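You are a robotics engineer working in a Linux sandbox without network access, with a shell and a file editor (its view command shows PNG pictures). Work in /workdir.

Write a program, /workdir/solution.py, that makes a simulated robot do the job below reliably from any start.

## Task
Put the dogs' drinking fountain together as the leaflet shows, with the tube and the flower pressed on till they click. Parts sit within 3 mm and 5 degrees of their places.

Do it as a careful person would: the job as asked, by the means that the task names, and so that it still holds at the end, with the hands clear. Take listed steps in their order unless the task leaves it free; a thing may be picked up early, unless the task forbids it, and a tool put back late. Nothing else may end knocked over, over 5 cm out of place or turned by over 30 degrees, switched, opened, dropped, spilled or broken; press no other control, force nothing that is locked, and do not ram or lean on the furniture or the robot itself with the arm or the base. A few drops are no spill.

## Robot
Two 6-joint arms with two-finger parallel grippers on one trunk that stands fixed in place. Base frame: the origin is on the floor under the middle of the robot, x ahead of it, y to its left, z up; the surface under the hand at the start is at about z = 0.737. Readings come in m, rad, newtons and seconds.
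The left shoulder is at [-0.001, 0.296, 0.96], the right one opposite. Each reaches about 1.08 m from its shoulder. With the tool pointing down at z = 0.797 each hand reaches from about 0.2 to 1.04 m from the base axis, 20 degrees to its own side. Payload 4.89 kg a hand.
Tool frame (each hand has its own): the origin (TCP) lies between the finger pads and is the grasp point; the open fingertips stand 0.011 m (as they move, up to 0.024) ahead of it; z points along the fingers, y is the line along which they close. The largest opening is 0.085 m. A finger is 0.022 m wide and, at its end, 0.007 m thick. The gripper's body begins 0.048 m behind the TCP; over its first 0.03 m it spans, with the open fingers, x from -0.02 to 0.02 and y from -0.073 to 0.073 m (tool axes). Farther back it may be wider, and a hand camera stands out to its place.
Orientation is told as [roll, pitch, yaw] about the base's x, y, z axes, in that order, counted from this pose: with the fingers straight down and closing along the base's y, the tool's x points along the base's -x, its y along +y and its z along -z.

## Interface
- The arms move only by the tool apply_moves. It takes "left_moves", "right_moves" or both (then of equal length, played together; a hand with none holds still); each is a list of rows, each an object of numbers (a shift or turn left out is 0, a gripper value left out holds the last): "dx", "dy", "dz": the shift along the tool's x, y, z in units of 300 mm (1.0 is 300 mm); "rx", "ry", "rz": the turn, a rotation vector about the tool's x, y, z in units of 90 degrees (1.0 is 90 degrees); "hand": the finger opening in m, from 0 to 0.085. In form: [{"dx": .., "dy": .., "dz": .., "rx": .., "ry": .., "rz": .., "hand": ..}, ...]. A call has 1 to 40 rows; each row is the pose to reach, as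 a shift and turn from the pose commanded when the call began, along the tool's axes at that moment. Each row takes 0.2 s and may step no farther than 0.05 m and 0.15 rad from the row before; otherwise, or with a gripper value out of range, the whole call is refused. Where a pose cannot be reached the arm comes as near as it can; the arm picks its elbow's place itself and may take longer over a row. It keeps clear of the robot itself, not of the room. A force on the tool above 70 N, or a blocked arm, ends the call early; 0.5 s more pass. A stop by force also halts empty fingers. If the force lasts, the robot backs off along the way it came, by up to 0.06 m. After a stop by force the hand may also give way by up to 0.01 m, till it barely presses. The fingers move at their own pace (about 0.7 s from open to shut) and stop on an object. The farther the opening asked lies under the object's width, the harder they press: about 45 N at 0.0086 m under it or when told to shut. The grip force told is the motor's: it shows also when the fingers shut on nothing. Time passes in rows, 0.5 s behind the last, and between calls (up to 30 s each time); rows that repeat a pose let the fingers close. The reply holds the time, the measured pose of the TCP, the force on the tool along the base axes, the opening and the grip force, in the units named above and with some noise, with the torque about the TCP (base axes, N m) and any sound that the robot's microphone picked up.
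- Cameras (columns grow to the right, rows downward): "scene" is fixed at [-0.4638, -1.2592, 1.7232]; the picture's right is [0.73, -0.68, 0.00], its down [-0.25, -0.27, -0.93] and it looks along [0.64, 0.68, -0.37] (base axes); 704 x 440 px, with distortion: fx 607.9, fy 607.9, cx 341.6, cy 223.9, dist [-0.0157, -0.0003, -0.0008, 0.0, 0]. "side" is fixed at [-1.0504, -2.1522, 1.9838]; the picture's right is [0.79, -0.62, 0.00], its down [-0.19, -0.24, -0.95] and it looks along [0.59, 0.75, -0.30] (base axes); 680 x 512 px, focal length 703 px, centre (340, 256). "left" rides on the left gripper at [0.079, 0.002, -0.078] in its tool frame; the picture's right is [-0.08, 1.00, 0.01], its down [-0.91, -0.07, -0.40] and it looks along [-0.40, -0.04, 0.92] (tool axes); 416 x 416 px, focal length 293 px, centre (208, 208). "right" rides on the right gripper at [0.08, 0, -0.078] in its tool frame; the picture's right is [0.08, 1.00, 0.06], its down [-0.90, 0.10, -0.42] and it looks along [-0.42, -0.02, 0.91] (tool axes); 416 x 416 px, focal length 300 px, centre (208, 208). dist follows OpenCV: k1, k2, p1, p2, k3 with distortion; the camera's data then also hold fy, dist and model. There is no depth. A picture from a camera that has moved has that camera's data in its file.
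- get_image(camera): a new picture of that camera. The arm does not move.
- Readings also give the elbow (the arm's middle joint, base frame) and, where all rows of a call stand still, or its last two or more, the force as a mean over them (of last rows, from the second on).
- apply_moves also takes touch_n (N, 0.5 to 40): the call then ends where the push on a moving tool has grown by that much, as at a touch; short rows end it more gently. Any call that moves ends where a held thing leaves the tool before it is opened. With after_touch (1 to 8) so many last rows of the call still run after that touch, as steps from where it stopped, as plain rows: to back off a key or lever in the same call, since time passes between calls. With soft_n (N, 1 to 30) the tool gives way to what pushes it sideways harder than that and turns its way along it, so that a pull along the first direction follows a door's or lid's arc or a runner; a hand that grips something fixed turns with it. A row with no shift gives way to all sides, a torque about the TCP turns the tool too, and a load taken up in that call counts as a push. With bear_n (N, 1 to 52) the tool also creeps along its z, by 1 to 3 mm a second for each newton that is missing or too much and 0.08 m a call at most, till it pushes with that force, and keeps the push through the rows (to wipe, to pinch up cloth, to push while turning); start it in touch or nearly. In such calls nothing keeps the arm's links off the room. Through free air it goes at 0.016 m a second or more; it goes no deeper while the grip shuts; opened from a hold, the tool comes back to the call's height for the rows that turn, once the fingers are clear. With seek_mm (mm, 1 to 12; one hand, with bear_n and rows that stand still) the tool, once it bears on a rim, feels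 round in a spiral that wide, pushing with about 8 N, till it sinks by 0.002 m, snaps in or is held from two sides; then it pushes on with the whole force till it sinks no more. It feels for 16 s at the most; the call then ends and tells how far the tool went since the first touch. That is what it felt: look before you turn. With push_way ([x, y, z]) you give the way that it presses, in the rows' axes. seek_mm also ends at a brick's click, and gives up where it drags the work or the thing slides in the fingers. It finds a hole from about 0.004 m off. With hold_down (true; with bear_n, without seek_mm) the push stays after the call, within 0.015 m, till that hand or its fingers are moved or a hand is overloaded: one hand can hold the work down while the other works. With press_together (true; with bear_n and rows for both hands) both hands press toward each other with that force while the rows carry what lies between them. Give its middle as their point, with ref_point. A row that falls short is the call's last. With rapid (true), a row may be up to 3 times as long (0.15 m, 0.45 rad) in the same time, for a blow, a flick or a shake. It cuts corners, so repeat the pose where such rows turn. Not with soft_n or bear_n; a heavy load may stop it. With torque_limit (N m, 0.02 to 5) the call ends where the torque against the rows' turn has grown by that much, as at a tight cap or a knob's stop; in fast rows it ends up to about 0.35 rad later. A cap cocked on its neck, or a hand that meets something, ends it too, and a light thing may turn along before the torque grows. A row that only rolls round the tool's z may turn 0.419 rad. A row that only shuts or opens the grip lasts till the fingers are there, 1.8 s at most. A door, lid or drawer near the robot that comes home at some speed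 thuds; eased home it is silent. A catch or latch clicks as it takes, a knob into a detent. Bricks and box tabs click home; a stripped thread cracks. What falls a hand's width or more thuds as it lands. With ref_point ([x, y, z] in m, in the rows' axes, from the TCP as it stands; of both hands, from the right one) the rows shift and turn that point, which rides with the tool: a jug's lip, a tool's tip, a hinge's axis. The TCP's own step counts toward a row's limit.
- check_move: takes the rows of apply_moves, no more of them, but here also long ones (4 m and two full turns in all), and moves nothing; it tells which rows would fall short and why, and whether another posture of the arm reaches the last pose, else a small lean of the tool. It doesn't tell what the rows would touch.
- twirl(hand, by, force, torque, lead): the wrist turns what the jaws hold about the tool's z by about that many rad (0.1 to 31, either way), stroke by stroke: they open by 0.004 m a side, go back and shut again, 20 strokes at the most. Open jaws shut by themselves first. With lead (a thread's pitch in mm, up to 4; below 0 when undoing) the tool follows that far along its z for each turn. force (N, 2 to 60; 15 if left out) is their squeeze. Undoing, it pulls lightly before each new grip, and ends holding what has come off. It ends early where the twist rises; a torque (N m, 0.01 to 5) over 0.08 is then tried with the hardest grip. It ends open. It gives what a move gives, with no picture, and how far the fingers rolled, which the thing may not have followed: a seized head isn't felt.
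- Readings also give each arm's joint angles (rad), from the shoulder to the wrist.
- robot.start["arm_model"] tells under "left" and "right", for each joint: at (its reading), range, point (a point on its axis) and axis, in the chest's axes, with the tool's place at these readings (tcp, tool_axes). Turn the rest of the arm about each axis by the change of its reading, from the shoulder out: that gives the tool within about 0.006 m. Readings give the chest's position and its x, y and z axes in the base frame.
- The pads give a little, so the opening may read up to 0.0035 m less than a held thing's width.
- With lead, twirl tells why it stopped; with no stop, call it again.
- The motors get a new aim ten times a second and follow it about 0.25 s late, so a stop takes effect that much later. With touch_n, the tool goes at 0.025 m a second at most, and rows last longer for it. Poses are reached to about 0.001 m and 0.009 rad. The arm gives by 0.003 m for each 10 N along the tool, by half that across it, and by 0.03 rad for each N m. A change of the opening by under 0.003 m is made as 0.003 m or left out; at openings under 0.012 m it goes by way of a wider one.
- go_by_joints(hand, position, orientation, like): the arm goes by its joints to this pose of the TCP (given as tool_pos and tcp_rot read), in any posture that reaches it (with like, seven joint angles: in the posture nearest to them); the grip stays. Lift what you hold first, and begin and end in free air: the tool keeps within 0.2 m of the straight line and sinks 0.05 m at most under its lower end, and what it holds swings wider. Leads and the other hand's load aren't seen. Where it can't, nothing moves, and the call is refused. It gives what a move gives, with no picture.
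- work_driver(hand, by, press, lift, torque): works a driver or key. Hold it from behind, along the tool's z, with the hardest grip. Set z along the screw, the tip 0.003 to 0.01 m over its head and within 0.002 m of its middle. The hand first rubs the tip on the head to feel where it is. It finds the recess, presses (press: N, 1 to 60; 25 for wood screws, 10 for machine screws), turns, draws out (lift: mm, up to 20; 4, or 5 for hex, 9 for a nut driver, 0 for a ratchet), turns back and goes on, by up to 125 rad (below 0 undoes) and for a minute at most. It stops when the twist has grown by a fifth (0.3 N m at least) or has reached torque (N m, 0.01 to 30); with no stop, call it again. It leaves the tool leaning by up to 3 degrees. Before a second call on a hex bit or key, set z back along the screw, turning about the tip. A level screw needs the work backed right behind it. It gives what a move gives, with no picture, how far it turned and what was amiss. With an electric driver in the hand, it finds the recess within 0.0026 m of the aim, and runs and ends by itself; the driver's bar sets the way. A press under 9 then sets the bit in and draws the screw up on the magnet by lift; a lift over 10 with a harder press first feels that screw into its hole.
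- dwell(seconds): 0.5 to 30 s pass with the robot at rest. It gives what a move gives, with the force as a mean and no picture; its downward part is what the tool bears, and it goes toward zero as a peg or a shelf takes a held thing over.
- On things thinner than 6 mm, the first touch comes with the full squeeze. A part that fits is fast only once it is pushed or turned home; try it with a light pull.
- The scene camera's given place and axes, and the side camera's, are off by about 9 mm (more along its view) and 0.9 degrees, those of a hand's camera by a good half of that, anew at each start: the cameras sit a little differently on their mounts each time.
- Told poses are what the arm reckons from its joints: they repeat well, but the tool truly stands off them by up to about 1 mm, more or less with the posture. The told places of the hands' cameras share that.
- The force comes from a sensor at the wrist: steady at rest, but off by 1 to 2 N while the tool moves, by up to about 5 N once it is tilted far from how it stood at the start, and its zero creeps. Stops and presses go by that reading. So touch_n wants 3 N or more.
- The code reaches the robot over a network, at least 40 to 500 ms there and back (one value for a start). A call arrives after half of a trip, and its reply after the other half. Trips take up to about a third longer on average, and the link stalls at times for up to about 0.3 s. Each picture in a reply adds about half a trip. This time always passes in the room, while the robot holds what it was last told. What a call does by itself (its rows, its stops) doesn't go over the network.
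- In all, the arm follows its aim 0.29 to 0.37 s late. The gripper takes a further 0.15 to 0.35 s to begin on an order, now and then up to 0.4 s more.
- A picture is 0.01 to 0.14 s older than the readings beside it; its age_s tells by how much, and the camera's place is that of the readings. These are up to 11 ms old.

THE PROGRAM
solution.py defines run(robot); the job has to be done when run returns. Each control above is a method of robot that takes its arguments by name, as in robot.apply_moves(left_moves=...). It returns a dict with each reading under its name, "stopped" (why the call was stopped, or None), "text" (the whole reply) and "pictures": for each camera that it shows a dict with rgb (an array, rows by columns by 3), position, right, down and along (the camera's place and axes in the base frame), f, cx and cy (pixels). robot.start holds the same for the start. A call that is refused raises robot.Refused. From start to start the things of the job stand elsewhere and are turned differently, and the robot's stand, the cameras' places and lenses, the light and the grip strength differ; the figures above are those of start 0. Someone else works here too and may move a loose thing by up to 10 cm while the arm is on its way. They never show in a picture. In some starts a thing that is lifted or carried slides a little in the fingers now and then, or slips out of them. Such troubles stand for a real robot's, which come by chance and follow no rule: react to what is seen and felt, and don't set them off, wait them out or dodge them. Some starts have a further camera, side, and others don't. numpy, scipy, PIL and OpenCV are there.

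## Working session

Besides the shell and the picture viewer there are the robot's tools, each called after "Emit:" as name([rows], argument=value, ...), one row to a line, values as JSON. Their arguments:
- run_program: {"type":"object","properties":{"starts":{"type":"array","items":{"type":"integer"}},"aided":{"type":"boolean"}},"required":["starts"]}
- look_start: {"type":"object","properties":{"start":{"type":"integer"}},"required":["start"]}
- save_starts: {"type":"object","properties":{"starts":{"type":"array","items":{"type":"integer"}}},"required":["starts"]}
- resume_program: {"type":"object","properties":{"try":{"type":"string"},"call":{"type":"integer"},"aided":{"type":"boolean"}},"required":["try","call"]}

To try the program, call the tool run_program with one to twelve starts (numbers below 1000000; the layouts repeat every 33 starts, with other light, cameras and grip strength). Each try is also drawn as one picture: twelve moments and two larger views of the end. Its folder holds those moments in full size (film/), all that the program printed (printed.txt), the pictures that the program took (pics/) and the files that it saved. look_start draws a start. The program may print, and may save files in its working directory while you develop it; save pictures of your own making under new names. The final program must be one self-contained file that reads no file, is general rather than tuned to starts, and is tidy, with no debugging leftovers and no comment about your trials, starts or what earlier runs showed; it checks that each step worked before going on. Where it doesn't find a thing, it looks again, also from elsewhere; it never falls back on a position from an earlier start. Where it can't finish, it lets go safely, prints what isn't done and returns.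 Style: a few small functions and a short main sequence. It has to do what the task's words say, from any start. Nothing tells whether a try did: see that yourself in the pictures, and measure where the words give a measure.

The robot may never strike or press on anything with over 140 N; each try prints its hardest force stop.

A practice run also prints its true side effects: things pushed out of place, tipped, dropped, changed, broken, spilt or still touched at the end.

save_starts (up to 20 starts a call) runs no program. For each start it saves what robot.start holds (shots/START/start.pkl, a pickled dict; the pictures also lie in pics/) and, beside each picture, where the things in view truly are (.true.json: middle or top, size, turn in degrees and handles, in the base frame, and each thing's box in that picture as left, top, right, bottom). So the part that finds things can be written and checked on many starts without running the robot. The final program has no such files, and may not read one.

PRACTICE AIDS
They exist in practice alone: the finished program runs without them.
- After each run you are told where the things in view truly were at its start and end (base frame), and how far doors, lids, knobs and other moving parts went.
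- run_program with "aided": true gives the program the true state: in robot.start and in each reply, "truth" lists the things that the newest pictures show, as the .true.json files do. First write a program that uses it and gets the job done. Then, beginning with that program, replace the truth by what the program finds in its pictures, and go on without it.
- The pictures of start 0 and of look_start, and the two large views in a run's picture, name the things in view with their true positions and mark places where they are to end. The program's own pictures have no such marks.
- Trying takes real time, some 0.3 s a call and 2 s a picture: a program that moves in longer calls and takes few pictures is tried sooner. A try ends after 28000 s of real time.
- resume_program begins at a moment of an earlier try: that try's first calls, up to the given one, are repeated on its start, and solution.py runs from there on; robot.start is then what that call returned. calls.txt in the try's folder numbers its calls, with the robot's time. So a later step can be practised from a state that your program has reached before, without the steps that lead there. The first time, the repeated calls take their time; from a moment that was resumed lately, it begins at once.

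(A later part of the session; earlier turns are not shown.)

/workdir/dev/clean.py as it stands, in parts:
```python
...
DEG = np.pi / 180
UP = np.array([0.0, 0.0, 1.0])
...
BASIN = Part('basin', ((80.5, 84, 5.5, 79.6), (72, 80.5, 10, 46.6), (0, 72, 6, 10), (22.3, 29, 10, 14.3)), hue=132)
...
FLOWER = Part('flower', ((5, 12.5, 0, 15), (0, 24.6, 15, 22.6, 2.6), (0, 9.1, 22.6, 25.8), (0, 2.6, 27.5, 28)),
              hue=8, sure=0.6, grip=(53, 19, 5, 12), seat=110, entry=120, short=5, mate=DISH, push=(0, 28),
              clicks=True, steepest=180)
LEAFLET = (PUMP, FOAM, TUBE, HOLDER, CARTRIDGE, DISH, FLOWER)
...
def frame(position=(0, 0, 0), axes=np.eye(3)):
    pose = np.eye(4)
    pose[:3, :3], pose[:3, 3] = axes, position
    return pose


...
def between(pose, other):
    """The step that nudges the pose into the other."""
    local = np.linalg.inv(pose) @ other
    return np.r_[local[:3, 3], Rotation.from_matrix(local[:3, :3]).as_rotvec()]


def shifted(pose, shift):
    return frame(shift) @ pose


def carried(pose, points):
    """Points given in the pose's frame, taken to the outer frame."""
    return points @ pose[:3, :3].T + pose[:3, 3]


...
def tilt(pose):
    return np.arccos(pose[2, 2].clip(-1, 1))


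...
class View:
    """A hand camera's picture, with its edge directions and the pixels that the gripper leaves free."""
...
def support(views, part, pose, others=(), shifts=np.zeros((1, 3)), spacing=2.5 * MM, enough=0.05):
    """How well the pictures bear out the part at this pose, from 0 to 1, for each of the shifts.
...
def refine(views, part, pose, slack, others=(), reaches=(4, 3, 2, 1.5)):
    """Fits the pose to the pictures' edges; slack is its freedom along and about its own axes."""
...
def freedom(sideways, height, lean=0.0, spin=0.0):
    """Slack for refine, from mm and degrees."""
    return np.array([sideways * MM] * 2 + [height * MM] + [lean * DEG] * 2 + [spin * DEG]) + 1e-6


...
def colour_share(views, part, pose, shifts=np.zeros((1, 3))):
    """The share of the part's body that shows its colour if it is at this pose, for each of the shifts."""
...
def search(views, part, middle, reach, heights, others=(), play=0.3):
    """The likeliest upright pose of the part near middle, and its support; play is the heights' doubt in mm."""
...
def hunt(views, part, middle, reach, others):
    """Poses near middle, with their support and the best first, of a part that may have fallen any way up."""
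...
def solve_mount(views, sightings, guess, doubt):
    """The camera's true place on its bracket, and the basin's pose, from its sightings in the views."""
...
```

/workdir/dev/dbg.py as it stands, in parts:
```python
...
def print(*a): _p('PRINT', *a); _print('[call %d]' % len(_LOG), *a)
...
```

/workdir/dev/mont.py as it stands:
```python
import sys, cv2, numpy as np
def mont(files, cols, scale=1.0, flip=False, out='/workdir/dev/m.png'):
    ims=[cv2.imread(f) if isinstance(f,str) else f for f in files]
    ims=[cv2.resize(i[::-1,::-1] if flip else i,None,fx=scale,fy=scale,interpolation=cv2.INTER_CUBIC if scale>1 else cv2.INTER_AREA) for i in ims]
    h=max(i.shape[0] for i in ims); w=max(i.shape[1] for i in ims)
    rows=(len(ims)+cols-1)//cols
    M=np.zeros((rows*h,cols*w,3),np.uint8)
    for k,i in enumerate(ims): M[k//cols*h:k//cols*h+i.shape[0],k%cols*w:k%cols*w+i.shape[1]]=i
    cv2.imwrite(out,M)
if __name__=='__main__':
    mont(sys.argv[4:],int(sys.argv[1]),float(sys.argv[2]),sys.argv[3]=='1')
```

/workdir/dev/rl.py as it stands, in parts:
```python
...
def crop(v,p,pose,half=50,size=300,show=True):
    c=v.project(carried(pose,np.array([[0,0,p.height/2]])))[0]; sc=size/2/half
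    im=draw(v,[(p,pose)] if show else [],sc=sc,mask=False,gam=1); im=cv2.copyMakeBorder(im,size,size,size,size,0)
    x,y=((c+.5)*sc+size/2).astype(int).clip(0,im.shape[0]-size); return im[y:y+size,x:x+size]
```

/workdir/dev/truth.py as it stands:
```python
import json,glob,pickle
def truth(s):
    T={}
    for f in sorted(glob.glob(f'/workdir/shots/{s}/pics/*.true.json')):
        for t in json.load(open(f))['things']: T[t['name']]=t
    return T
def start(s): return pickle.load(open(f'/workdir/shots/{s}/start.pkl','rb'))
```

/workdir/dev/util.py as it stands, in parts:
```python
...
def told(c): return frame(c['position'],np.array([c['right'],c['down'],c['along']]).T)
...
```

View /workdir/runs/024_start111/film.png

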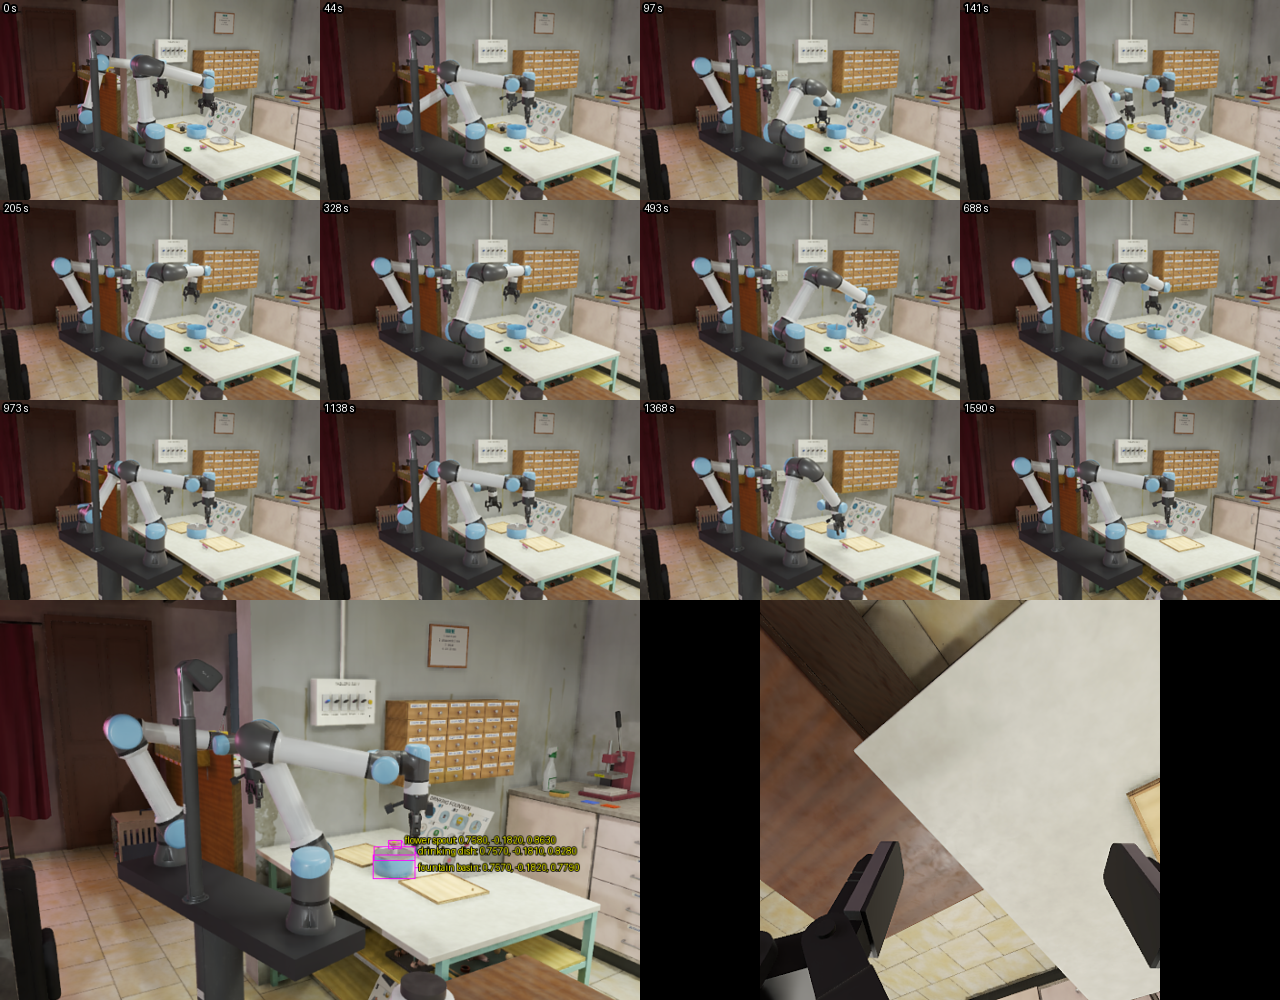

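```bash
cd /workdir; ls runs/024_start111 runs/024_start111/film; ls runs/024_start111/pics | wc -l; grep -n "left the tool" runs/024_start111/calls.txt | head; sed -n 1,5p runs/024_start111/calls.txt | cut -c1-300; cat dev/p9_debug.py; cat dev/rl.py
```

```text
runs/024_start111:
calls.txt
film
film.png
pics
printed.txt
solution.py

runs/024_start111/film:
00_0s.png
01_44s.png
02_97s.png
03_141s.png
04_205s.png
05_328s.png
06_493s.png
07_688s.png
08_973s.png
09_1138s.png
10_1368s.png
11_1590s.png
432
1 1.8 s apply_moves
2 2.1 s get_image
3 6.0 s apply_moves
4 8.9 s apply_moves
5 9.2 s get_image


# ---- development wrapper
import pickle as _pk, sys as _sys, traceback as _tb
np.set_printoptions(precision=1, suppress=True, linewidth=170)
_LOG, _TRUE, _OUT = [], {}, []
_NAMES = {'basin': 'fountain basin', 'fountain': 'fountain basin', 'pump': 'fountain pump', 'cartridge': 'carbon cartridge', 'flower': 'flower spout'}
def _p(*a): _OUT.append(' '.join(map(str, a)))
_print = print
def print(*a): _p('PRINT', *a); _print('[call %d]' % len(_LOG), *a)
def _who(n=2):
    f = _sys._getframe(n); out = []
    while f and f.f_code.co_name != 'run':
        if f.f_code.co_name not in ('play', 'picture', 'look', 'w', 'call', '<listcomp>', '<genexpr>', 'best', '<lambda>'): out.append(f.f_code.co_name)
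        f = f.f_back
    return '<'.join(out[:3])
_DROPS = {}
def _force_drop(k):
    f = _sys._getframe()
    while f.f_code.co_name != 'carry': f = f.f_back
    part = f.f_locals['part']
    if f.f_locals['step'] == 0.03 and part.name in _DROPS:
        rows = list(k.values())[0]; n = int(_DROPS.pop(part.name) * len(rows)); _p('FORCED DROP', part.name, n, len(rows))
        rows[:] = rows[:max(n - 1, 0)] + [dict(r, hand=part.width + .01) for r in rows[max(n - 1, 0):n + 1] + [rows[min(n, len(rows) - 1)]] * 4]
        _LATE.append(part)
_LATE = []
_move = Arm.move
def move(self, *a, **k):
    try: _move(self, *a, **k)
    finally:
        if _LATE: _LATE.clear(); self.aim = self.pose; raise Trouble('forced drop')
Arm.move = move
class _Rec:
    def __init__(s, robot):
        s.r, s.start, s.Refused = robot, robot.start, robot.Refused
        for t in robot.start.get('truth') or []: _TRUE[t['name']] = t
    def __getattr__(s, name):
        def call(**k):
            if name == 'apply_moves' and _DROPS and _who().startswith('move<move<carry'): _force_drop(k)
            r = getattr(s.r, name)(**k); _LOG.append((name, k, r))
            if r.get('pictures'):
                for t in r.get('truth') or []: _TRUE[t['name']] = t
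            if name == 'apply_moves':
                h = 'left' if 'left_moves' in k else 'right'; st = r['stopped'] or ''
                _p('#%d' % len(_LOG), '%.0fs' % r['t'], h[0], _who().replace('move<move', 'move'), np.array(r[h + '_tool_pos']) * 1000, np.array(r[h + '_tcp_rot']) / DEG, 'F', np.array(r[h + '_force']), 'gap %.1f %.0fN' % (r[h + '_finger_gap'] * 1000, r[h + '_grasp_force']), {a: b for a, b in k.items() if 'moves' not in a} or '', 'TOUCH' if 'as was asked' in st else st, *[l for l in r['text'].split('\n') if not l.startswith(('t:', 'left_', 'right_', 'chest', 'left joints', 'right joints', 'stopped'))])
            return r
        return call
def _show(part, pose):
    if pose is None: return 'None'
    t = _TRUE.get(_NAMES.get(part.name, part.name)); s = '%s tilt %.1f' % (pose[:3, 3] * 1000, tilt(pose) / DEG)
    H = {'basin': 80, 'fountain': 80, 'pump': 44, 'foam sleeve': 24, 'riser tube': 82, 'filter holder': 28, 'cartridge': 18, 'drinking dish': 32, 'flower': 28}[part.name]
    if t: s += ' err %s ttilt %s' % ((pose[:3, 3] + pose[:3, 2] * H / 2000 - t['centre']) * 1000, t['tilt'])
    return s
_FITS = []
def _wrap(name, fmt):
    f = globals().get(name)
    def w(*a, **k):
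        r = f(*a, **k); who = _who()
        if not who.startswith(('search', 'match', 'hunt', 'settle')):
            _p('   @%d' % len(_LOG), name, who.split('<')[0], fmt(r, *a))
            if name in ('match', 'search', 'refine'): _FITS.append((len(_LOG), who, a[0], a[1], r if name == 'refine' else r[0]))
            if not _KEEP: _FITS.clear()
        return r
    if f: globals()[name] = w
_KEEP = False
_wrap('match', lambda r, v, p, *a: '%s %.2f %s' % (p.name, r[1], _show(p, r[0])))
_wrap('search', lambda r, v, p, *a: '%s %.2f %s' % (p.name, r[1], _show(p, r[0])))
_wrap('refine', lambda r, v, p, *a: '%s %s' % (p.name, _show(p, r)))
_wrap('solve_mount', lambda r, v, *a: '%s %s basin %s %s' % (r[0][:3, 3] * 1000, Rotation.from_matrix(r[0][:3, :3]).as_rotvec() * 1000, _show(BASIN, r[1]), [round(float(support([x], BASIN, r[1])[0]), 2) for x in v]))
_wrap('hunt', lambda r, v, p, *a: '%s %.2f %s' % (p.name, best(r)[1], _show(p, best(r)[0])))
_wrap('settle', lambda r, v, p, *a: '%s %.2f %s' % (p.name, r[1], _show(p, r[0])))
_wrap('choose_route', lambda r, b, p, *a: p.name + ' %s cost %.0f %s lean %.0f gap %.0f goal tilt %.0f' % ('direct' if r[1] else 'relay', r[0].cost, r[0].arm.side, np.arctan2(r[0].grasp[0, 2], -r[0].grasp[2, 2]) / DEG, r[0].gap * 1000, tilt(r[0].goal) / DEG))
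_wrap('check_grip', lambda r, b, a, v, p, g: '%s col %.2f %s' % ('SLID' if abs(r - g)[:3, 3].max() > .001 else 'SAME', colour_share([v], p, v.tool @ r)[0], _show(p, v.tool @ r)))
_wrap('seated', lambda r, *a: str(r))
_run = run
_CHANCE = 0.25
def run(robot):
    g = np.random.default_rng(int(abs(sum(robot.start['pictures']['left']['position'] if _CHANCE else [0])) * 1e6))
    _DROPS.update({p.name: g.uniform(0, 0.95) for p in LEAFLET if g.random() < _CHANCE})
    try: _run(_Rec(robot))
    except Exception:
        print(_tb.format_exc()); raise
    finally:
        if not _KEEP:
            _pk.dump((robot.start, _LOG), open('log.pkl', 'wb')); open('log.txt', 'w').write('\n'.join(_OUT) + '\n')
"""load a run's log: views by call number"""
import pickle,re,sys,glob
from clean import *
from mont import mont
np.set_printoptions(precision=2,suppress=True,linewidth=170)
PARTS={'fountain basin':BASIN,'fountain pump':PUMP,'foam sleeve':FOAM,'riser tube':TUBE,'filter holder':HOLDER,'carbon cartridge':CARTRIDGE,'drinking dish':DISH,'flower spout':FLOWER}
BYNAME={p.name:p for p in PARTS.values()}; TN={p:n for n,p in PARTS.items()}
H={BASIN:80,PUMP:44,FOAM:24,TUBE:82,HOLDER:28,CARTRIDGE:18,DISH:32,FLOWER:28}
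def vec(s): return np.array([float(x) for x in s.split()])
class Run:
    def __init__(s,name):
        s.dir='/workdir/runs/'+name; s.start,s.log=pickle.load(open(s.dir+'/log.pkl','rb')); s.txt=open(s.dir+'/log.txt').read().split('\n')
        s.corr={}
        for l in s.txt:
            m=re.match(r'\s+@(\d+) solve_mount \w+ \[(.*?)\] \[(.*?)\]',l)
            if m: s.corr[s.log[int(m[1])-1][1]['camera']]=nudged(np.eye(4),np.r_[vec(m[2]),vec(m[3])]/1000)
    def view(s,n):
        name,k,r=s.log[n-1]; h=k['camera']; last=next((x[2] for x in s.log[:n][::-1] if h+'_tool_pos' in x[2]),s.start)
        tool=frame(s.start[h+'_tool_pos'],Rotation.from_euler('xyz',s.start[h+'_tcp_rot']).as_matrix()@DOWN)
        v=View(r['pictures'][h],np.linalg.inv(tool)@camera_pose(s.start['pictures'].get(h) or s.log[h=='right'][2]['pictures'][h]),s.corr.get(h,np.eye(4)),last[h+'_finger_gap'])
        v.truth={PARTS[t['name']]:t for t in r.get('truth') or [] if t['name'] in PARTS}; v.n=n
        return v
    def last(s,n,k=3):
        return [s.view(i) for i in [i for i in range(1,n+1) if s.log[i-1][0]=='get_image'][-k:]]
    def fits(s):
        out=[]
        for l in s.txt:
            m=re.match(r'\s+@(\d+) (match|search) (\w+) ([a-z ]+?) (\d\.\d\d) \[(.*?)\]',l)
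            if m: out.append((int(m[1]),m[3],BYNAME.get(m[4],BASIN),float(m[5]),frame(vec(m[6])/1000)))
        return out
def draw(v,items,sc=2,box=None,others=(),gam=.7,mask=True):
    im=(255*(v.image[:,:,::-1].clip(0)/255)**gam).astype(np.uint8); im=cv2.resize(im,None,fx=sc,fy=sc,interpolation=cv2.INTER_CUBIC)
    if mask: cs,_=cv2.findContours(cv2.resize(v.free,None,fx=sc,fy=sc).astype(np.uint8),cv2.RETR_LIST,cv2.CHAIN_APPROX_SIMPLE); cv2.drawContours(im,cs,-1,(0,255,255),1)
    for p,pose in items:
        pts,_=v.contour(p,pose,[o for o in others if o is not p])
        for q in v.project(carried(pose,pts)): cv2.circle(im,tuple(np.round((q+.5)*sc-.5).clip(-999,9999).astype(int).tolist()),1 if sc>1.4 else 0,(0,0,255),-1)
    if box: im=im[int(box[0]*sc):int(box[1]*sc),int(box[2]*sc):int(box[3]*sc)]
    return im
def tpose(t,p):
    z=np.array(t.get('up',[0,0,1.]),float); z/=np.linalg.norm(z)
    ax=Rotation.align_vectors([z],[UP])[0].as_matrix()@turn([0,0,t['yaw']*DEG])
    return frame(t['centre']-z*H[p]/2000,ax)
def crop(v,p,pose,half=50,size=300,show=True):
    c=v.project(carried(pose,np.array([[0,0,p.height/2]])))[0]; sc=size/2/half
    im=draw(v,[(p,pose)] if show else [],sc=sc,mask=False,gam=1); im=cv2.copyMakeBorder(im,size,size,size,size,0)
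    x,y=((c+.5)*sc+size/2).astype(int).clip(0,im.shape[0]-size); return im[y:y+size,x:x+size]
```

```bash
cd /workdir; ls runs/024_start111/pics | grep png | tail -130 | tr '\n' ' '; echo; awk '$2>640 && $4=="get_image"{printf "%s:%s ", $1,$2}' runs/024_start111/calls.txt; cat runs/024_start111/pics/$(ls runs/024_start111/pics | grep json | tail -1)
```

```text
267_right.png 270_right.png 278_right.png 280_right.png 282_right.png 286_right.png 288_right.png 291_right.png 293_right.png 295_right.png 298_right.png 301_right.png 304_right.png 307_right.png 309_right.png 312_right.png 315_right.png 323_right.png 325_right.png 327_right.png 329_right.png 331_right.png 334_right.png 337_right.png 345_right.png 347_right.png 349_right.png 351_right.png 354_right.png 359_right.png 361_right.png 363_right.png 366_right.png 368_right.png 371_right.png 374_right.png 378_right.png 380_right.png 382_right.png 385_left.png 387_left.png 389_left.png 393_right.png 395_right.png 397_right.png 399_right.png 401_right.png 403_right.png 406_right.png 408_right.png 410_right.png 412_right.png 414_right.png 416_right.png 418_right.png 422_left.png 424_left.png 426_left.png 429_right.png 431_right.png 433_right.png 436_right.png 438_right.png 440_right.png 442_right.png 445_right.png 448_right.png 451_right.png 454_right.png 456_right.png 458_right.png 460_right.png 462_right.png 464_right.png 467_left.png 469_left.png 472_left.png 475_right.png 477_right.png 479_right.png 481_right.png 483_right.png 485_right.png 488_right.png 491_right.png 494_right.png 497_right.png 499_right.png 501_right.png 503_right.png 505_right.png 507_right.png 509_right.png 513_left.png 515_left.png 517_left.png 520_right.png 522_right.png 524_right.png 526_right.png 528_right.png 530_right.png 533_right.png 536_right.png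 539_right.png 542_right.png 544_right.png 546_right.png 548_right.png 550_right.png 552_right.png 554_right.png 558_left.png 560_left.png 562_left.png 565_right.png 567_right.png 569_right.png 571_right.png 573_right.png 575_right.png 578_right.png 581_right.png 584_right.png 587_right.png 589_right.png 591_right.png 594_right.png 597_right.png 604_right.png 
264:653.0 266:657.5 268:660.7 271:665.5 274:671.7 281:688.3 283:692.2 285:695.7 287:700.4 289:703.7 292:707.9 295:713.4 302:728.5 304:732.9 306:737.5 308:741.1 311:745.1 316:754.1 318:758.5 320:761.7 322:765.0 324:787.5 327:792.8 330:798.0 333:814.6 335:817.9 337:821.2 340:841.7 342:845.0 344:848.2 347:867.8 349:871.1 351:874.3 353:894.0 355:897.2 357:900.5 359:921.7 361:925.0 363:928.2 365:943.5 367:946.9 369:950.2 371:953.5 374:973.1 376:976.4 378:979.7 381:998.8 383:1002.1 385:1005.3 387:1025.9 389:1029.2 391:1032.5 393:1053.6 396:1058.8 399:1064.0 402:1079.8 404:1083.1 406:1086.6 408:1102.2 410:1105.7 412:1109.0 414:1112.2 417:1132.1 419:1135.4 421:1138.7 424:1157.0 426:1160.3 428:1163.5 430:1183.0 432:1186.3 434:1189.5 436:1210.9 439:1216.2 442:1221.5 445:1237.7 447:1241.0 449:1244.3 451:1259.5 453:1263.0 455:1266.3 457:1269.6 460:1289.8 462:1293.1 464:1296.4 467:1315.2 469:1318.6 471:1321.8 473:1341.0 475:1344.3 477:1347.5 479:1368.7 482:1373.9 485:1379.2 488:1395.1 490:1398.4 492:1401.7 494:1416.3 496:1419.8 498:1423.0 500:1426.3 503:1446.5 505:1450.6 507:1453.9 510:1472.7 512:1476.1 514:1479.5 516:1498.0 518:1501.3 520:1504.6 522:1524.8 525:1530.1 528:1535.3 531:1551.7 533:1556.1 535:1559.5 538:1563.7 541:1569.7 548:1585.1 {"position": [0.646, -0.1796, 1.09], "right": [-0.1124, 0.992, -0.0577], "down": [0.8799, 0.1263, 0.4581], "along": [0.4617, 0.0007, -0.887], "f": 285.5, "cx": 208.0, "cy": 208.0, "age_s":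 0.024}
```

```bash
cd /workdir/dev; cat > q.py <<'E'
import cv2,glob
from mont import mont
ns=[351,354,359,361,363,366,368,371,374,378,380,382,571,573,575,578,581,584,587,589]
ims=[]
for n in ns:
    f=glob.glob(f'../runs/024_start111/pics/{n}_*.png')[0]; im=cv2.imread(f); cv2.putText(im,str(n),(5,20),0,.7,(0,0,255),2); ims.append(cv2.resize(im,(312,312),interpolation=cv2.INTER_AREA))
mont(ims,5)
E
python3 q.py
```

```text
(no output)
```

View /workdir/dev/m.png

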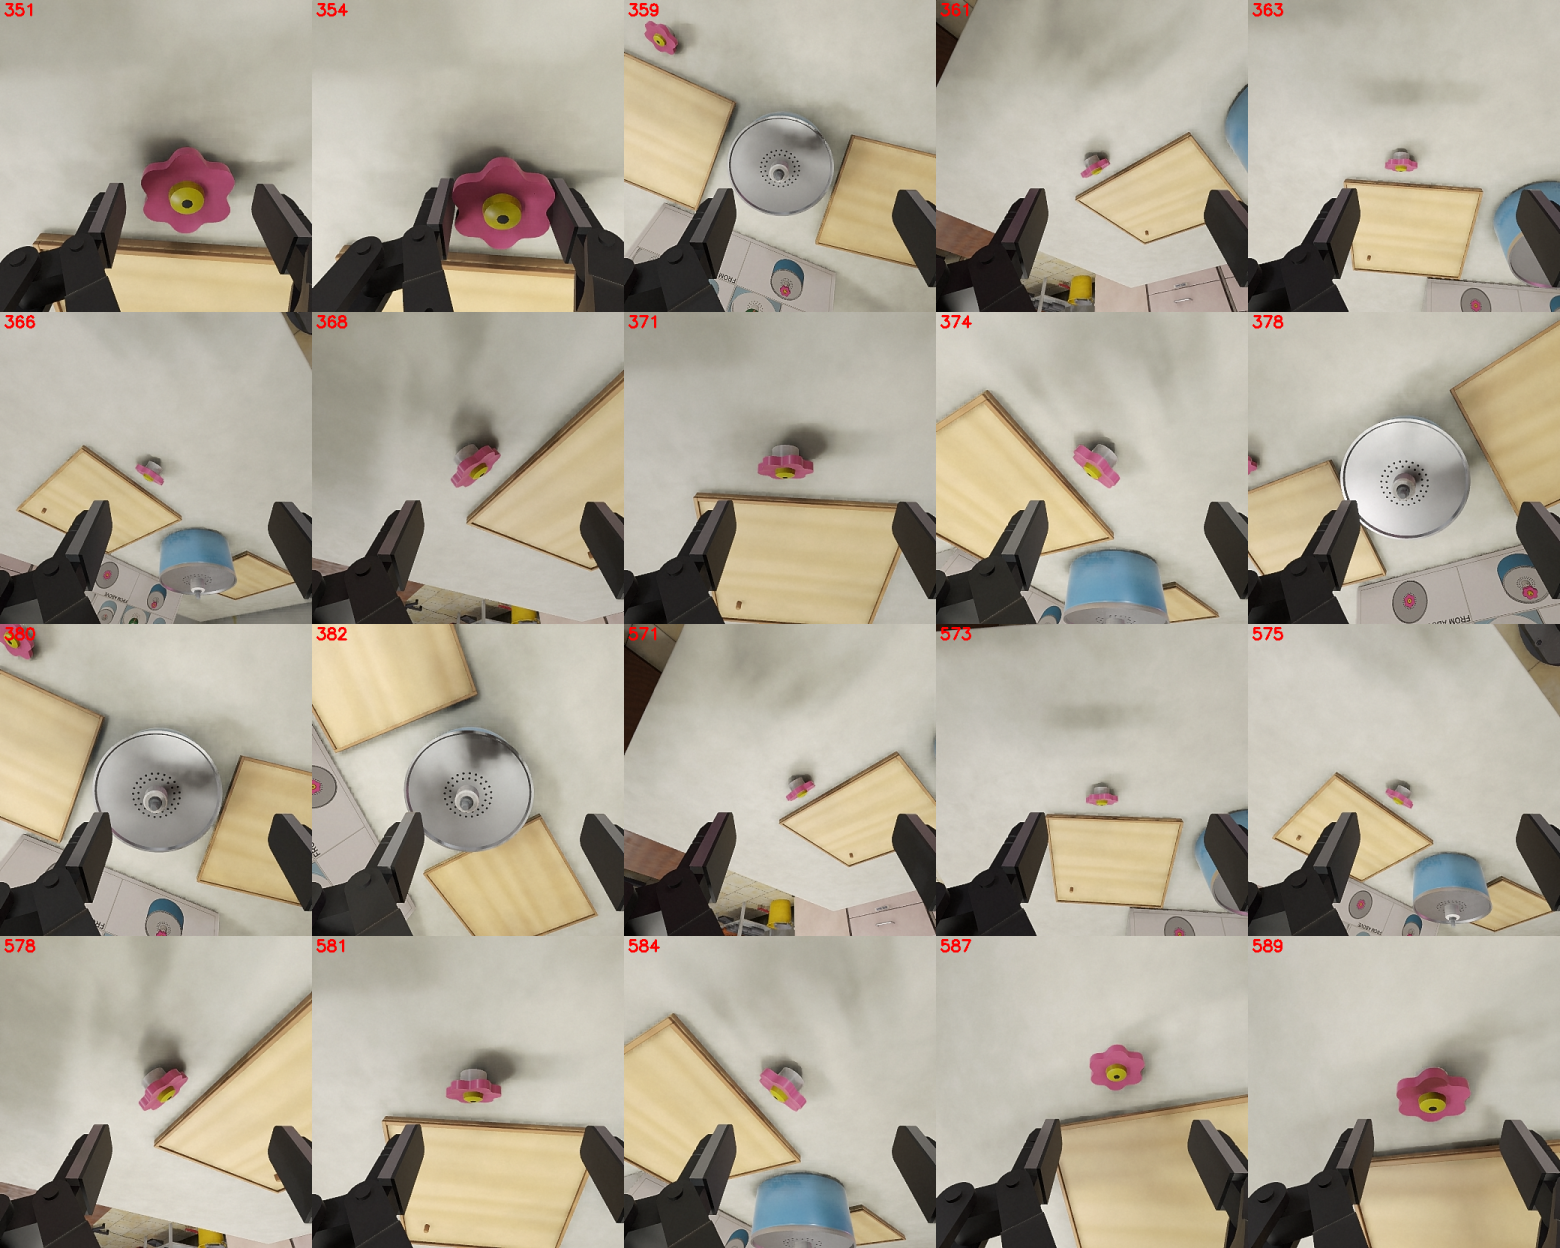

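```bash
cd /workdir; for n in 359 361 363 366 368 371 374 587 589; do echo $n $(cat runs/024_start111/pics/${n}_*.json); done; cat dev/t4.py | head -40
```

```text
359 {"position": [0.6294, -0.1698, 1.14], "right": [-0.1171, 0.9912, -0.062], "down": [0.9455, 0.1303, 0.2981], "along": [0.3036, -0.0238, -0.9525], "f": 285.5, "cx": 208.0, "cy": 208.0, "age_s": 0.04}
361 {"position": [0.4603, -0.1762, 1.0049], "right": [0.8678, 0.4954, -0.0402], "down": [0.3895, -0.6278, 0.6739], "along": [0.3086, -0.6004, -0.7377], "f": 285.5, "cx": 208.0, "cy": 208.0, "age_s": 0.034}
363 {"position": [0.4147, -0.3343, 1.0587], "right": [0.2496, 0.9668, -0.0557], "down": [0.8649, -0.1967, 0.4619], "along": [0.4355, -0.1634, -0.8853], "f": 285.5, "cx": 208.0, "cy": 208.0, "age_s": 0.024}
366 {"position": [0.3553, -0.5044, 1.0052], "right": [-0.499, 0.8654, -0.0446], "down": [0.6243, 0.3947, 0.6741], "along": [0.601, 0.3085, -0.7373], "f": 285.5, "cx": 208.0, "cy": 208.0, "age_s": 0.023}
368 {"position": [0.5509, -0.2676, 0.9087], "right": [0.9696, 0.2398, -0.0481], "down": [0.2089, -0.7095, 0.673], "along": [0.1273, -0.6626, -0.7381], "f": 285.5, "cx": 208.0, "cy": 208.0, "age_s": 0.027}
371 {"position": [0.4887, -0.3687, 0.9396], "right": [0.2664, 0.9623, -0.0547], "down": [0.8619, -0.2124, 0.4605], "along": [0.4315, -0.1698, -0.8859], "f": 285.5, "cx": 208.0, "cy": 208.0, "age_s": 0.047}
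374 {"position": [0.4732, -0.4949, 0.9093], "right": [-0.6924, 0.72, -0.0469], "down": [0.51, 0.5344, 0.6741], "along": [0.5104, 0.4428, -0.7372], "f": 285.5, "cx": 208.0, "cy": 208.0, "age_s": 0.032}
587 {"position": [0.5905, -0.3531, 0.9554], "right": [0.4976, 0.8032, -0.3276], "down": [0.8672, -0.4686, 0.1684], "along": [-0.0183, -0.3679, -0.9297], "f": 285.5, "cx": 208.0, "cy": 208.0, "age_s": 0.034}
589 {"position": [0.5688, -0.3571, 0.9044], "right": [0.4978, 0.8031, -0.3277], "down": [0.8671, -0.4687, 0.1688], "along": [-0.018, -0.3681, -0.9296], "f": 285.5, "cx": 208.0, "cy": 208.0, "age_s": 0.042}
from clean import *
from truth import *
import types,sys,time
PARTS={'fountain basin':BASIN,'fountain pump':PUMP,'foam sleeve':FOAM,'riser tube':TUBE,'filter holder':HOLDER,'carbon cartridge':CARTRIDGE,'drinking dish':DISH,'flower spout':FLOWER}
def tpose(t): return frame(t['centre'][:2]+t['foot_top_z'][:1],turn([0,0,t['yaw']*DEG]))
def setup(s):
    b=Bench(types.SimpleNamespace(start=start(s))); T=truth(s)
    for n,p in PARTS.items(): p.pose=tpose(T[n])
    b.table=BASIN.pose[2,3]; return b
def legs(b,p):
    line=''
    for _ in range(4):
        try: r,home=choose_route(b,p)
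        except Trouble: return line+' NONE'
        line+=' %s%d'%(r.arm.side[0],round(np.arctan2(r.grasp[0,2],-r.grasp[2,2])/DEG))+('' if r.gap>p.width+.017 else 'g%d'%round((r.gap-p.width)*1000))+('' if home else '>%d'%round(tilt(r.goal)/DEG))
        p.pose=r.goal
        if home: return line
    return line+' LOOP'
if __name__=='__main__':
  for s in map(int,sys.argv[1:]):
    b=setup(s); line=''
    for p in LEAFLET:
        line+=' | '+p.name[-4:]+legs(b,p); b.fitted.append(p)
    print(s,line)
```

```bash
cd /workdir/dev; cat > pv.py <<'E'
"""views from the pics folder of a clean run"""
from rl import *
import json,os
def pic(run,n):
    f=glob.glob(f'/workdir/runs/{run}/pics/{n:03d}_*.json'); f=[x for x in f if 'left' in x or 'right' in x][0]
    d=json.load(open(f)); d['rgb']=cv2.imread(f[:-4]+'png')[:,:,::-1]; return d
def nominal(side):
    return frame((0.08,0,-0.078),Rotation.from_matrix(np.array([[0,1,0],[-.91,0,-.42],[-.42,0,.91]]).T).as_matrix())
def calib(run,side,basin):
    ns=sorted(int(os.path.basename(f)[:3]) for f in glob.glob(f'/workdir/runs/{run}/pics/*_{side}.png'))[1:8]
    vs,ss=[],[]
    for n in ns:
        v=View(pic(run,n),nominal(side),np.eye(4),0.085); p,s=search([v],BASIN,basin,0.04,np.arange(-0.02,0.021,0.008),play=10)
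        if s>.45: vs.append(v); ss.append(refine([v],BASIN,p,freedom(10,10,2)))
    return solve_mount(vs,ss,frame(basin),1.)
E
cat > q.py <<'E'
from pv import *
R='024_start111'
c,b=calib(R,'right',np.array([.757,-.181,.739])); print(b[:3,3]); BASIN.pose=b
ims=[]
for ns in ((368,371,374),(578,581,584)):
    vs=[View(pic(R,n),nominal('right'),c,.085) for n in ns]
    eye,al=vs[1].camera[:3,3],vs[1].camera[:3,2]; u=eye+al*(b[2,3]+.014-eye[2])/al[2]; u[2]=b[2,3]
    f=hunt(vs,FLOWER,u,.03,[BASIN])
    for p,s in f[:5]: print(round(s,2),p[:3,3]*1000,tilt(p)/DEG,[support([v],FLOWER,p)[0].round(2) for v in vs],colour_share(vs,FLOWER,p))
    ims+=[crop(v,FLOWER,f[0][0],55,450) for v in vs]
mont(ims,3)
E
python3 q.py
```

```text
[ 0.76 -0.18  0.74]
0.63 [ 567.59 -400.91  747.6 ] 44.5383579466855 [np.float64(0.62), np.float64(0.58), np.float64(0.52)] [0.7]
0.49 [ 602.67 -408.83  770.86] 121.17749126664785 [np.float64(0.45), np.float64(0.45), np.float64(0.44)] [0.5]
0.43 [ 596.82 -410.55  779.65] 120.89649202330153 [np.float64(0.41), np.float64(0.38), np.float64(0.39)] [0.41]
0.35 [ 570.34 -392.84  748.76] 59.10056087167361 [np.float64(0.23), np.float64(0.37), np.float64(0.35)] [0.43]
0.32 [ 568.9  -402.89  748.25] 59.99558676579833 [np.float64(0.37), np.float64(0.3), np.float64(0.2)] [0.44]
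0.62 [ 567.84 -400.93  747.52] 44.50258033541105 [np.float64(0.59), np.float64(0.59), np.float64(0.51)] [0.7]
0.47 [ 602.88 -406.88  771.5 ] 120.8636382364554 [np.float64(0.45), np.float64(0.47), np.float64(0.39)] [0.5]
0.46 [ 602.06 -414.87  769.91] 121.2783717869 [np.float64(0.47), np.float64(0.41), np.float64(0.39)] [0.41]
0.43 [ 596.63 -408.8   781.09] 120.75825065100115 [np.float64(0.41), np.float64(0.39), np.float64(0.38)] [0.37]
0.36 [ 601.23 -405.09  777.4 ] 120.30225999476143 [np.float64(0.35), np.float64(0.42), np.float64(0.21)] [0.37]
```

View /workdir/dev/m.png

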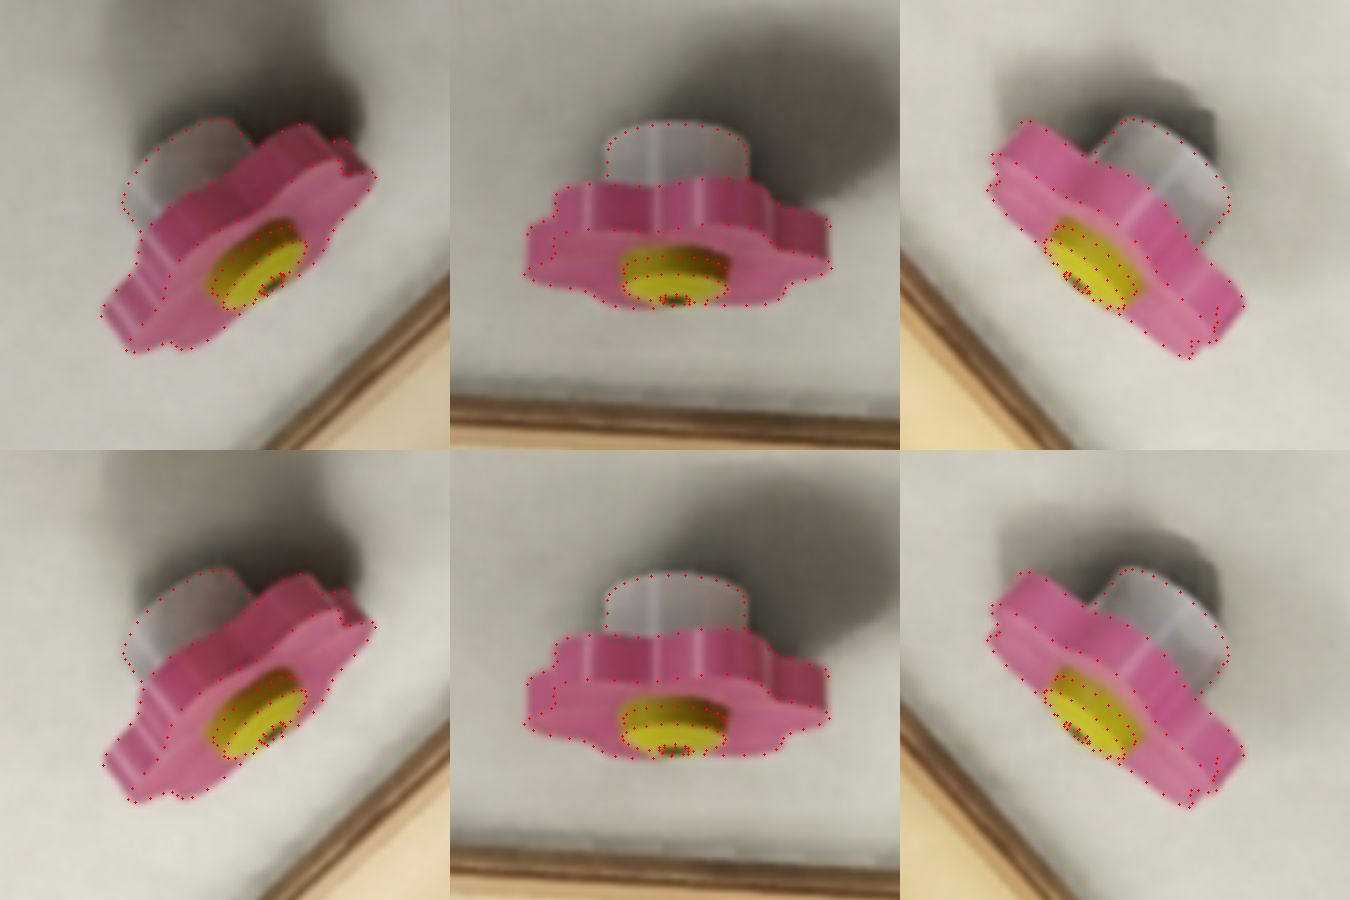

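```bash
cd /workdir/dev; cat > q.py <<'E'
from pv import *
import time
R='024_start111'
c,b=calib(R,'right',np.array([.757,-.181,.739])); print(b[:3,3]*1000); BASIN.pose=b
g=np.random.default_rng(0)
for ns in ((368,371,374),(445,448,451),(488,491,494),(533,536,539),(578,581,584)):
    vs=[View(pic(R,n),nominal('right'),c,.085) for n in ns]
    u=np.mean([v.told[:3,3]+v.told[:3,2]*(.17+1.3*FLOWER.radius) for v in vs],0); print('guess',u*1000); u[2]=b[2,3]
    for k in range(3):
        t=time.time(); f=hunt(vs,FLOWER,u+k*g.normal(size=3)*(.002,.002,.0002),.03,[BASIN])
        p,s=f[0]; print('   ',round(s,2),p[:3,3]*1000,round(tilt(p)/DEG),round(time.time()-t,1),len(f))
E
python3 q.py
```

```text
[ 756.95 -179.25  739.34]
guess [ 577.46 -403.74  757.57]
    0.63 [ 567.55 -400.82  747.7 ] 45 7.7 40
    0.63 [ 567.61 -400.88  747.57] 45 8.0 40
    0.63 [ 567.59 -400.86  747.61] 45 8.8 40
guess [ 566.21 -267.92  789.8 ]Traceback (most recent call last):
  File "/workdir/dev/q.py", line 11, in <module>
    p,s=f[0]; print('   ',round(s,2),p[:3,3]*1000,round(tilt(p)/DEG),round(time.time()-t,1),len(f))
        ~^^^
IndexError: list index out of range
```

```bash
cd /workdir/dev; ls ../runs/024_start111/pics/*.png | head -24 | xargs -n1 basename | tr '\n' ' '; sed -i 's/\[1:8\]/[2:7]/' pv.py; cat > q.py <<'E'
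from pv import *
import time
R='024_start111'
c,b=calib(R,'right',np.array([.757,-.181,.739])); print(b[:3,3]*1000,between(np.eye(4),c)*1000); BASIN.pose=b
others=[BASIN]+list(LEAFLET[:-1])
for p in others[1:]: p.pose=shifted(b,p.seat*UP)
g=np.random.default_rng(0)
ns=sorted(int(os.path.basename(f)[:3]) for f in glob.glob(f'/workdir/runs/{R}/pics/*_right.png'))
ns=[n for n in ns if n>358 and n<585 and pic(R,n)['position'][2]<.99]; print(ns)
for tr in zip(ns[::3],ns[1::3],ns[2::3]):
    vs=[View(pic(R,n),nominal('right'),c,.085) for n in tr]
    u=np.mean([v.told[:3,3]+v.told[:3,2]*(.17+1.3*FLOWER.radius) for v in vs],0); print(tr,'guess',u*1000); u[2]=b[2,3]
    for k in range(2):
        t=time.time(); f=hunt(vs,FLOWER,u+k*g.normal(size=3)*(.002,.002,.0002),.03,others)
        if f: p,s=f[0]; print('   ',round(s,2),p[:3,3]*1000,round(tilt(p)/DEG),round(time.time()-t,1),len(f))
E
python3 q.py
```

```text
000_left.png 000_right.png 000_scene.png 000_side.png 002_right.png 006_right.png 009_right.png 011_right.png 014_right.png 016_right.png 020_left.png 023_left.png 025_left.png 028_left.png 030_left.png 033_left.png 035_left.png 039_right.png 042_right.png 045_right.png 047_right.png 050_right.png 052_right.png 055_right.png [ 756.92 -179.27  739.34] [-3.55  3.19 -2.49 -2.86 -4.42 -2.85]
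[368, 371, 374, 442, 445, 448, 488, 491, 494, 533, 536, 539, 578, 581, 584]
(368, 371, 374) guess [ 577.46 -403.74  757.57]
    0.47 [ 603.26 -408.58  770.07] 121 11.5 40
    0.47 [ 603.86 -407.15  769.54] 121 12.1 40
(442, 445, 448) guess [ 577.68 -403.28  757.73]
    0.49 [ 604.54 -408.95  767.91] 121 12.5 40
    0.47 [ 601.07 -412.04  772.13] 121 12.0 40
(488, 491, 494) guess [ 577.53 -403.7   757.41]
    0.47 [ 602.82 -409.89  770.23] 121 11.7 40
    0.61 [ 567.98 -400.67  747.21] 44 11.5 40
(533, 536, 539) guess [ 577.55 -404.01  757.77]
    0.48 [ 603.63 -410.41  768.54] 121 11.6 40
    0.6 [ 567.79 -400.73  747.46] 44 11.6 40
(578, 581, 584) guess [ 577.27 -403.12  758.77]
    0.61 [ 567.91 -400.56  747.56] 45 11.7 40
    0.49 [ 605.26 -409.68  766.32] 121 11.7 40
```

```bash
cd /workdir/dev; cat > q.py <<'E'
from pv import *
import clean
R='024_start111'
c,b=calib(R,'right',np.array([.757,-.181,.739])); BASIN.pose=b
others=[BASIN]+list(LEAFLET[:-1])
for p in others[1:]: p.pose=shifted(b,p.seat*UP)
def d(p): return '%s t%.0f h%.0f'%(carried(p,.014*UP)*1000,tilt(p)/DEG,np.arctan2(p[1,2],p[0,2])/DEG)
m=clean.match
def match(v,part,poses,*a):
    r=m(v,part,poses,*a); print('   ',a[-1],d(poses[0]),'%.2f'%support(v,part,poses[0],(),spacing=.007)[0],'->',d(r[0]),'%.2f'%r[1]); return r
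clean.match=match
vs=[View(pic(R,n),nominal('right'),c,.085) for n in (368,371,374)]
u=np.mean([v.told[:3,3]+v.told[:3,2]*(.17+1.3*FLOWER.radius) for v in vs],0); u[2]=b[2,3]
f=hunt(vs,FLOWER,u,.03,others)
E
python3 q.py | head -40
```

```text
    1 [ 588.86 -413.04  764.95] t120 h163 0.41 -> [ 591.33 -410.58  761.13] t121 h166 0.45
    2 [ 591.33 -410.58  761.13] t121 h166 0.48 -> [ 591.85 -410.69  760.13] t121 h167 0.44
    1 [ 591.16 -406.14  764.95] t120 h163 0.46 -> [ 591.3  -405.83  763.07] t121 h164 0.44
    2 [ 591.3  -405.83  763.07] t121 h164 0.46 -> [ 591.68 -405.51  762.83] t121 h165 0.47
    1 [ 584.26 -403.84  772.95] t120 h163 0.32 -> [ 585.1  -404.21  773.61] t121 h164 0.40
    2 [ 585.1  -404.21  773.61] t121 h164 0.42 -> [ 583.72 -403.9   776.07] t121 h166 0.41
    1 [ 581.96 -413.04  772.95] t120 h163 0.31 -> [ 584.5  -410.78  772.37] t121 h165 0.41
    2 [ 584.5  -410.78  772.37] t121 h165 0.40 -> [ 586.02 -410.12  770.09] t121 h166 0.43
    1 [ 586.56 -394.64  772.95] t120 h163 0.28 -> [ 587.81 -396.75  772.68] t120 h162 0.38
    2 [ 587.81 -396.75  772.68] t120 h162 0.41 -> [ 586.56 -399.13  773.2 ] t121 h160 0.42
    1 [ 570.46 -401.54  760.15] t60 h-23 0.32 -> [ 570.96 -401.27  759.43] t59 h-21 0.23
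    2 [ 570.96 -401.27  759.43] t59 h-21 0.30 -> [ 573.1  -398.84  756.92] t60 h-22 0.26
    1 [ 577.36 -401.54  760.15] t60 h-12 0.32 -> [ 577.85 -399.83  758.76] t60 h-8 0.32
    2 [ 577.85 -399.83  758.76] t60 h-8 0.33 -> [ 578.7  -401.77  756.65] t61 h-8 0.34
    1 [ 584.26 -419.94  764.95] t120 h163 0.30 -> [ 586.67 -417.5   763.69] t122 h162 0.34
    2 [ 586.67 -417.5   763.69] t122 h162 0.41 -> [ 587.19 -415.56  764.11] t123 h163 0.41
    1 [ 579.66 -394.64  760.15] t60 h-12 0.29 -> [ 579.43 -396.45  757.03] t60 h-10 0.26
    2 [ 579.43 -396.45  757.03] t60 h-10 0.26 -> [ 579.52 -398.61  755.96] t61 h-8 0.28
    1 [ 572.76 -413.04  760.15] t60 h-23 0.28 -> [ 574.12 -412.8   762.54] t60 h-25 0.26
    2 [ 574.12 -412.8   762.54] t60 h-25 0.29 -> [ 576.04 -411.19  759.26] t60 h-26 0.31
    1 [ 575.06 -387.74  768.15] t60 h0 0.25 -> [ 575.98 -390.32  765.18] t59 h1 0.22
    2 [ 575.98 -390.32  765.18] t59 h1 0.24 -> [ 576.21 -392.15  763.24] t59 h1 0.26
    1 [ 591.16 -399.24  764.95] t120 h-174 0.23 -> [ 593.07 -401.53  764.43] t120 h-174 0.24
    2 [ 593.07 -401.53  764.43] t120 h-174 0.27 -> [ 593.55 -399.3   763.56] t119 h-174 0.22
    1 [ 577.36 -424.54  772.95] t120 h174 0.19 -> [ 579.2  -422.69  775.62] t122 h175 0.26
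    2 [ 579.2  -422.69  775.62] t122 h175 0.22 -> [ 580.74 -423.04  773.47] t122 h174 0.27
    1 [ 570.46 -394.64  768.15] t60 h-23 0.24 -> [ 568.43 -392.25  770.28] t60 h-22 0.23
    2 [ 568.43 -392.25  770.28] t60 h-22 0.24 -> [ 568.2  -392.2   770.56] t60 h-22 0.23
    1 [ 593.46 -380.84  764.95] t120 h163 0.20 -> [ 594.88 -384.11  764.83] t120 h163 0.20
    2 [ 594.88 -384.11  764.83] t120 h163 0.22 -> [ 596.41 -385.91  763.53] t120 h164 0.20
    1 [ 577.36 -408.44  760.15] t60 h0 0.18 -> [ 576.54 -407.81  760.08] t61 h-2 0.23
    2 [ 576.54 -407.81  760.08] t61 h-2 0.29 -> [ 578.16 -405.51  757.02] t63 h-2 0.24
    1 [ 581.96 -387.74  760.15] t60 h-12 0.25 -> [ 584.56 -389.26  761.86] t60 h-14 0.26
    2 [ 592.61 -391.27  766.69] t120 h166 0.33 -> [ 593.11 -394.08  764.58] t121 h166 0.38
    1 [ 568.16 -408.44  768.15] t60 h-35 0.24 -> [ 570.21 -408.71  766.03] t61 h-37 0.14
    2 [ 570.21 -408.71  766.03] t61 h-37 0.25 -> [ 568.75 -408.83  768.02] t61 h-38 0.15
    1 [ 568.16 -417.64  768.15] t60 h-23 0.19 -> [ 568.51 -417.21  770.75] t58 h-22 0.20
    2 [ 576.08 -420.29  775.8 ] t122 h158 0.20 -> [ 578.28 -421.3   773.86] t122 h160 0.26
    1 [ 563.56 -401.54  760.15] t60 h-35 0.18 -> [ 564.88 -399.92  760.73] t60 h-33 0.20
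    2 [ 564.88 -399.92  760.73] t60 h-33 0.24 -> [ 566.89 -399.59  758.62] t61 h-33 0.23
```

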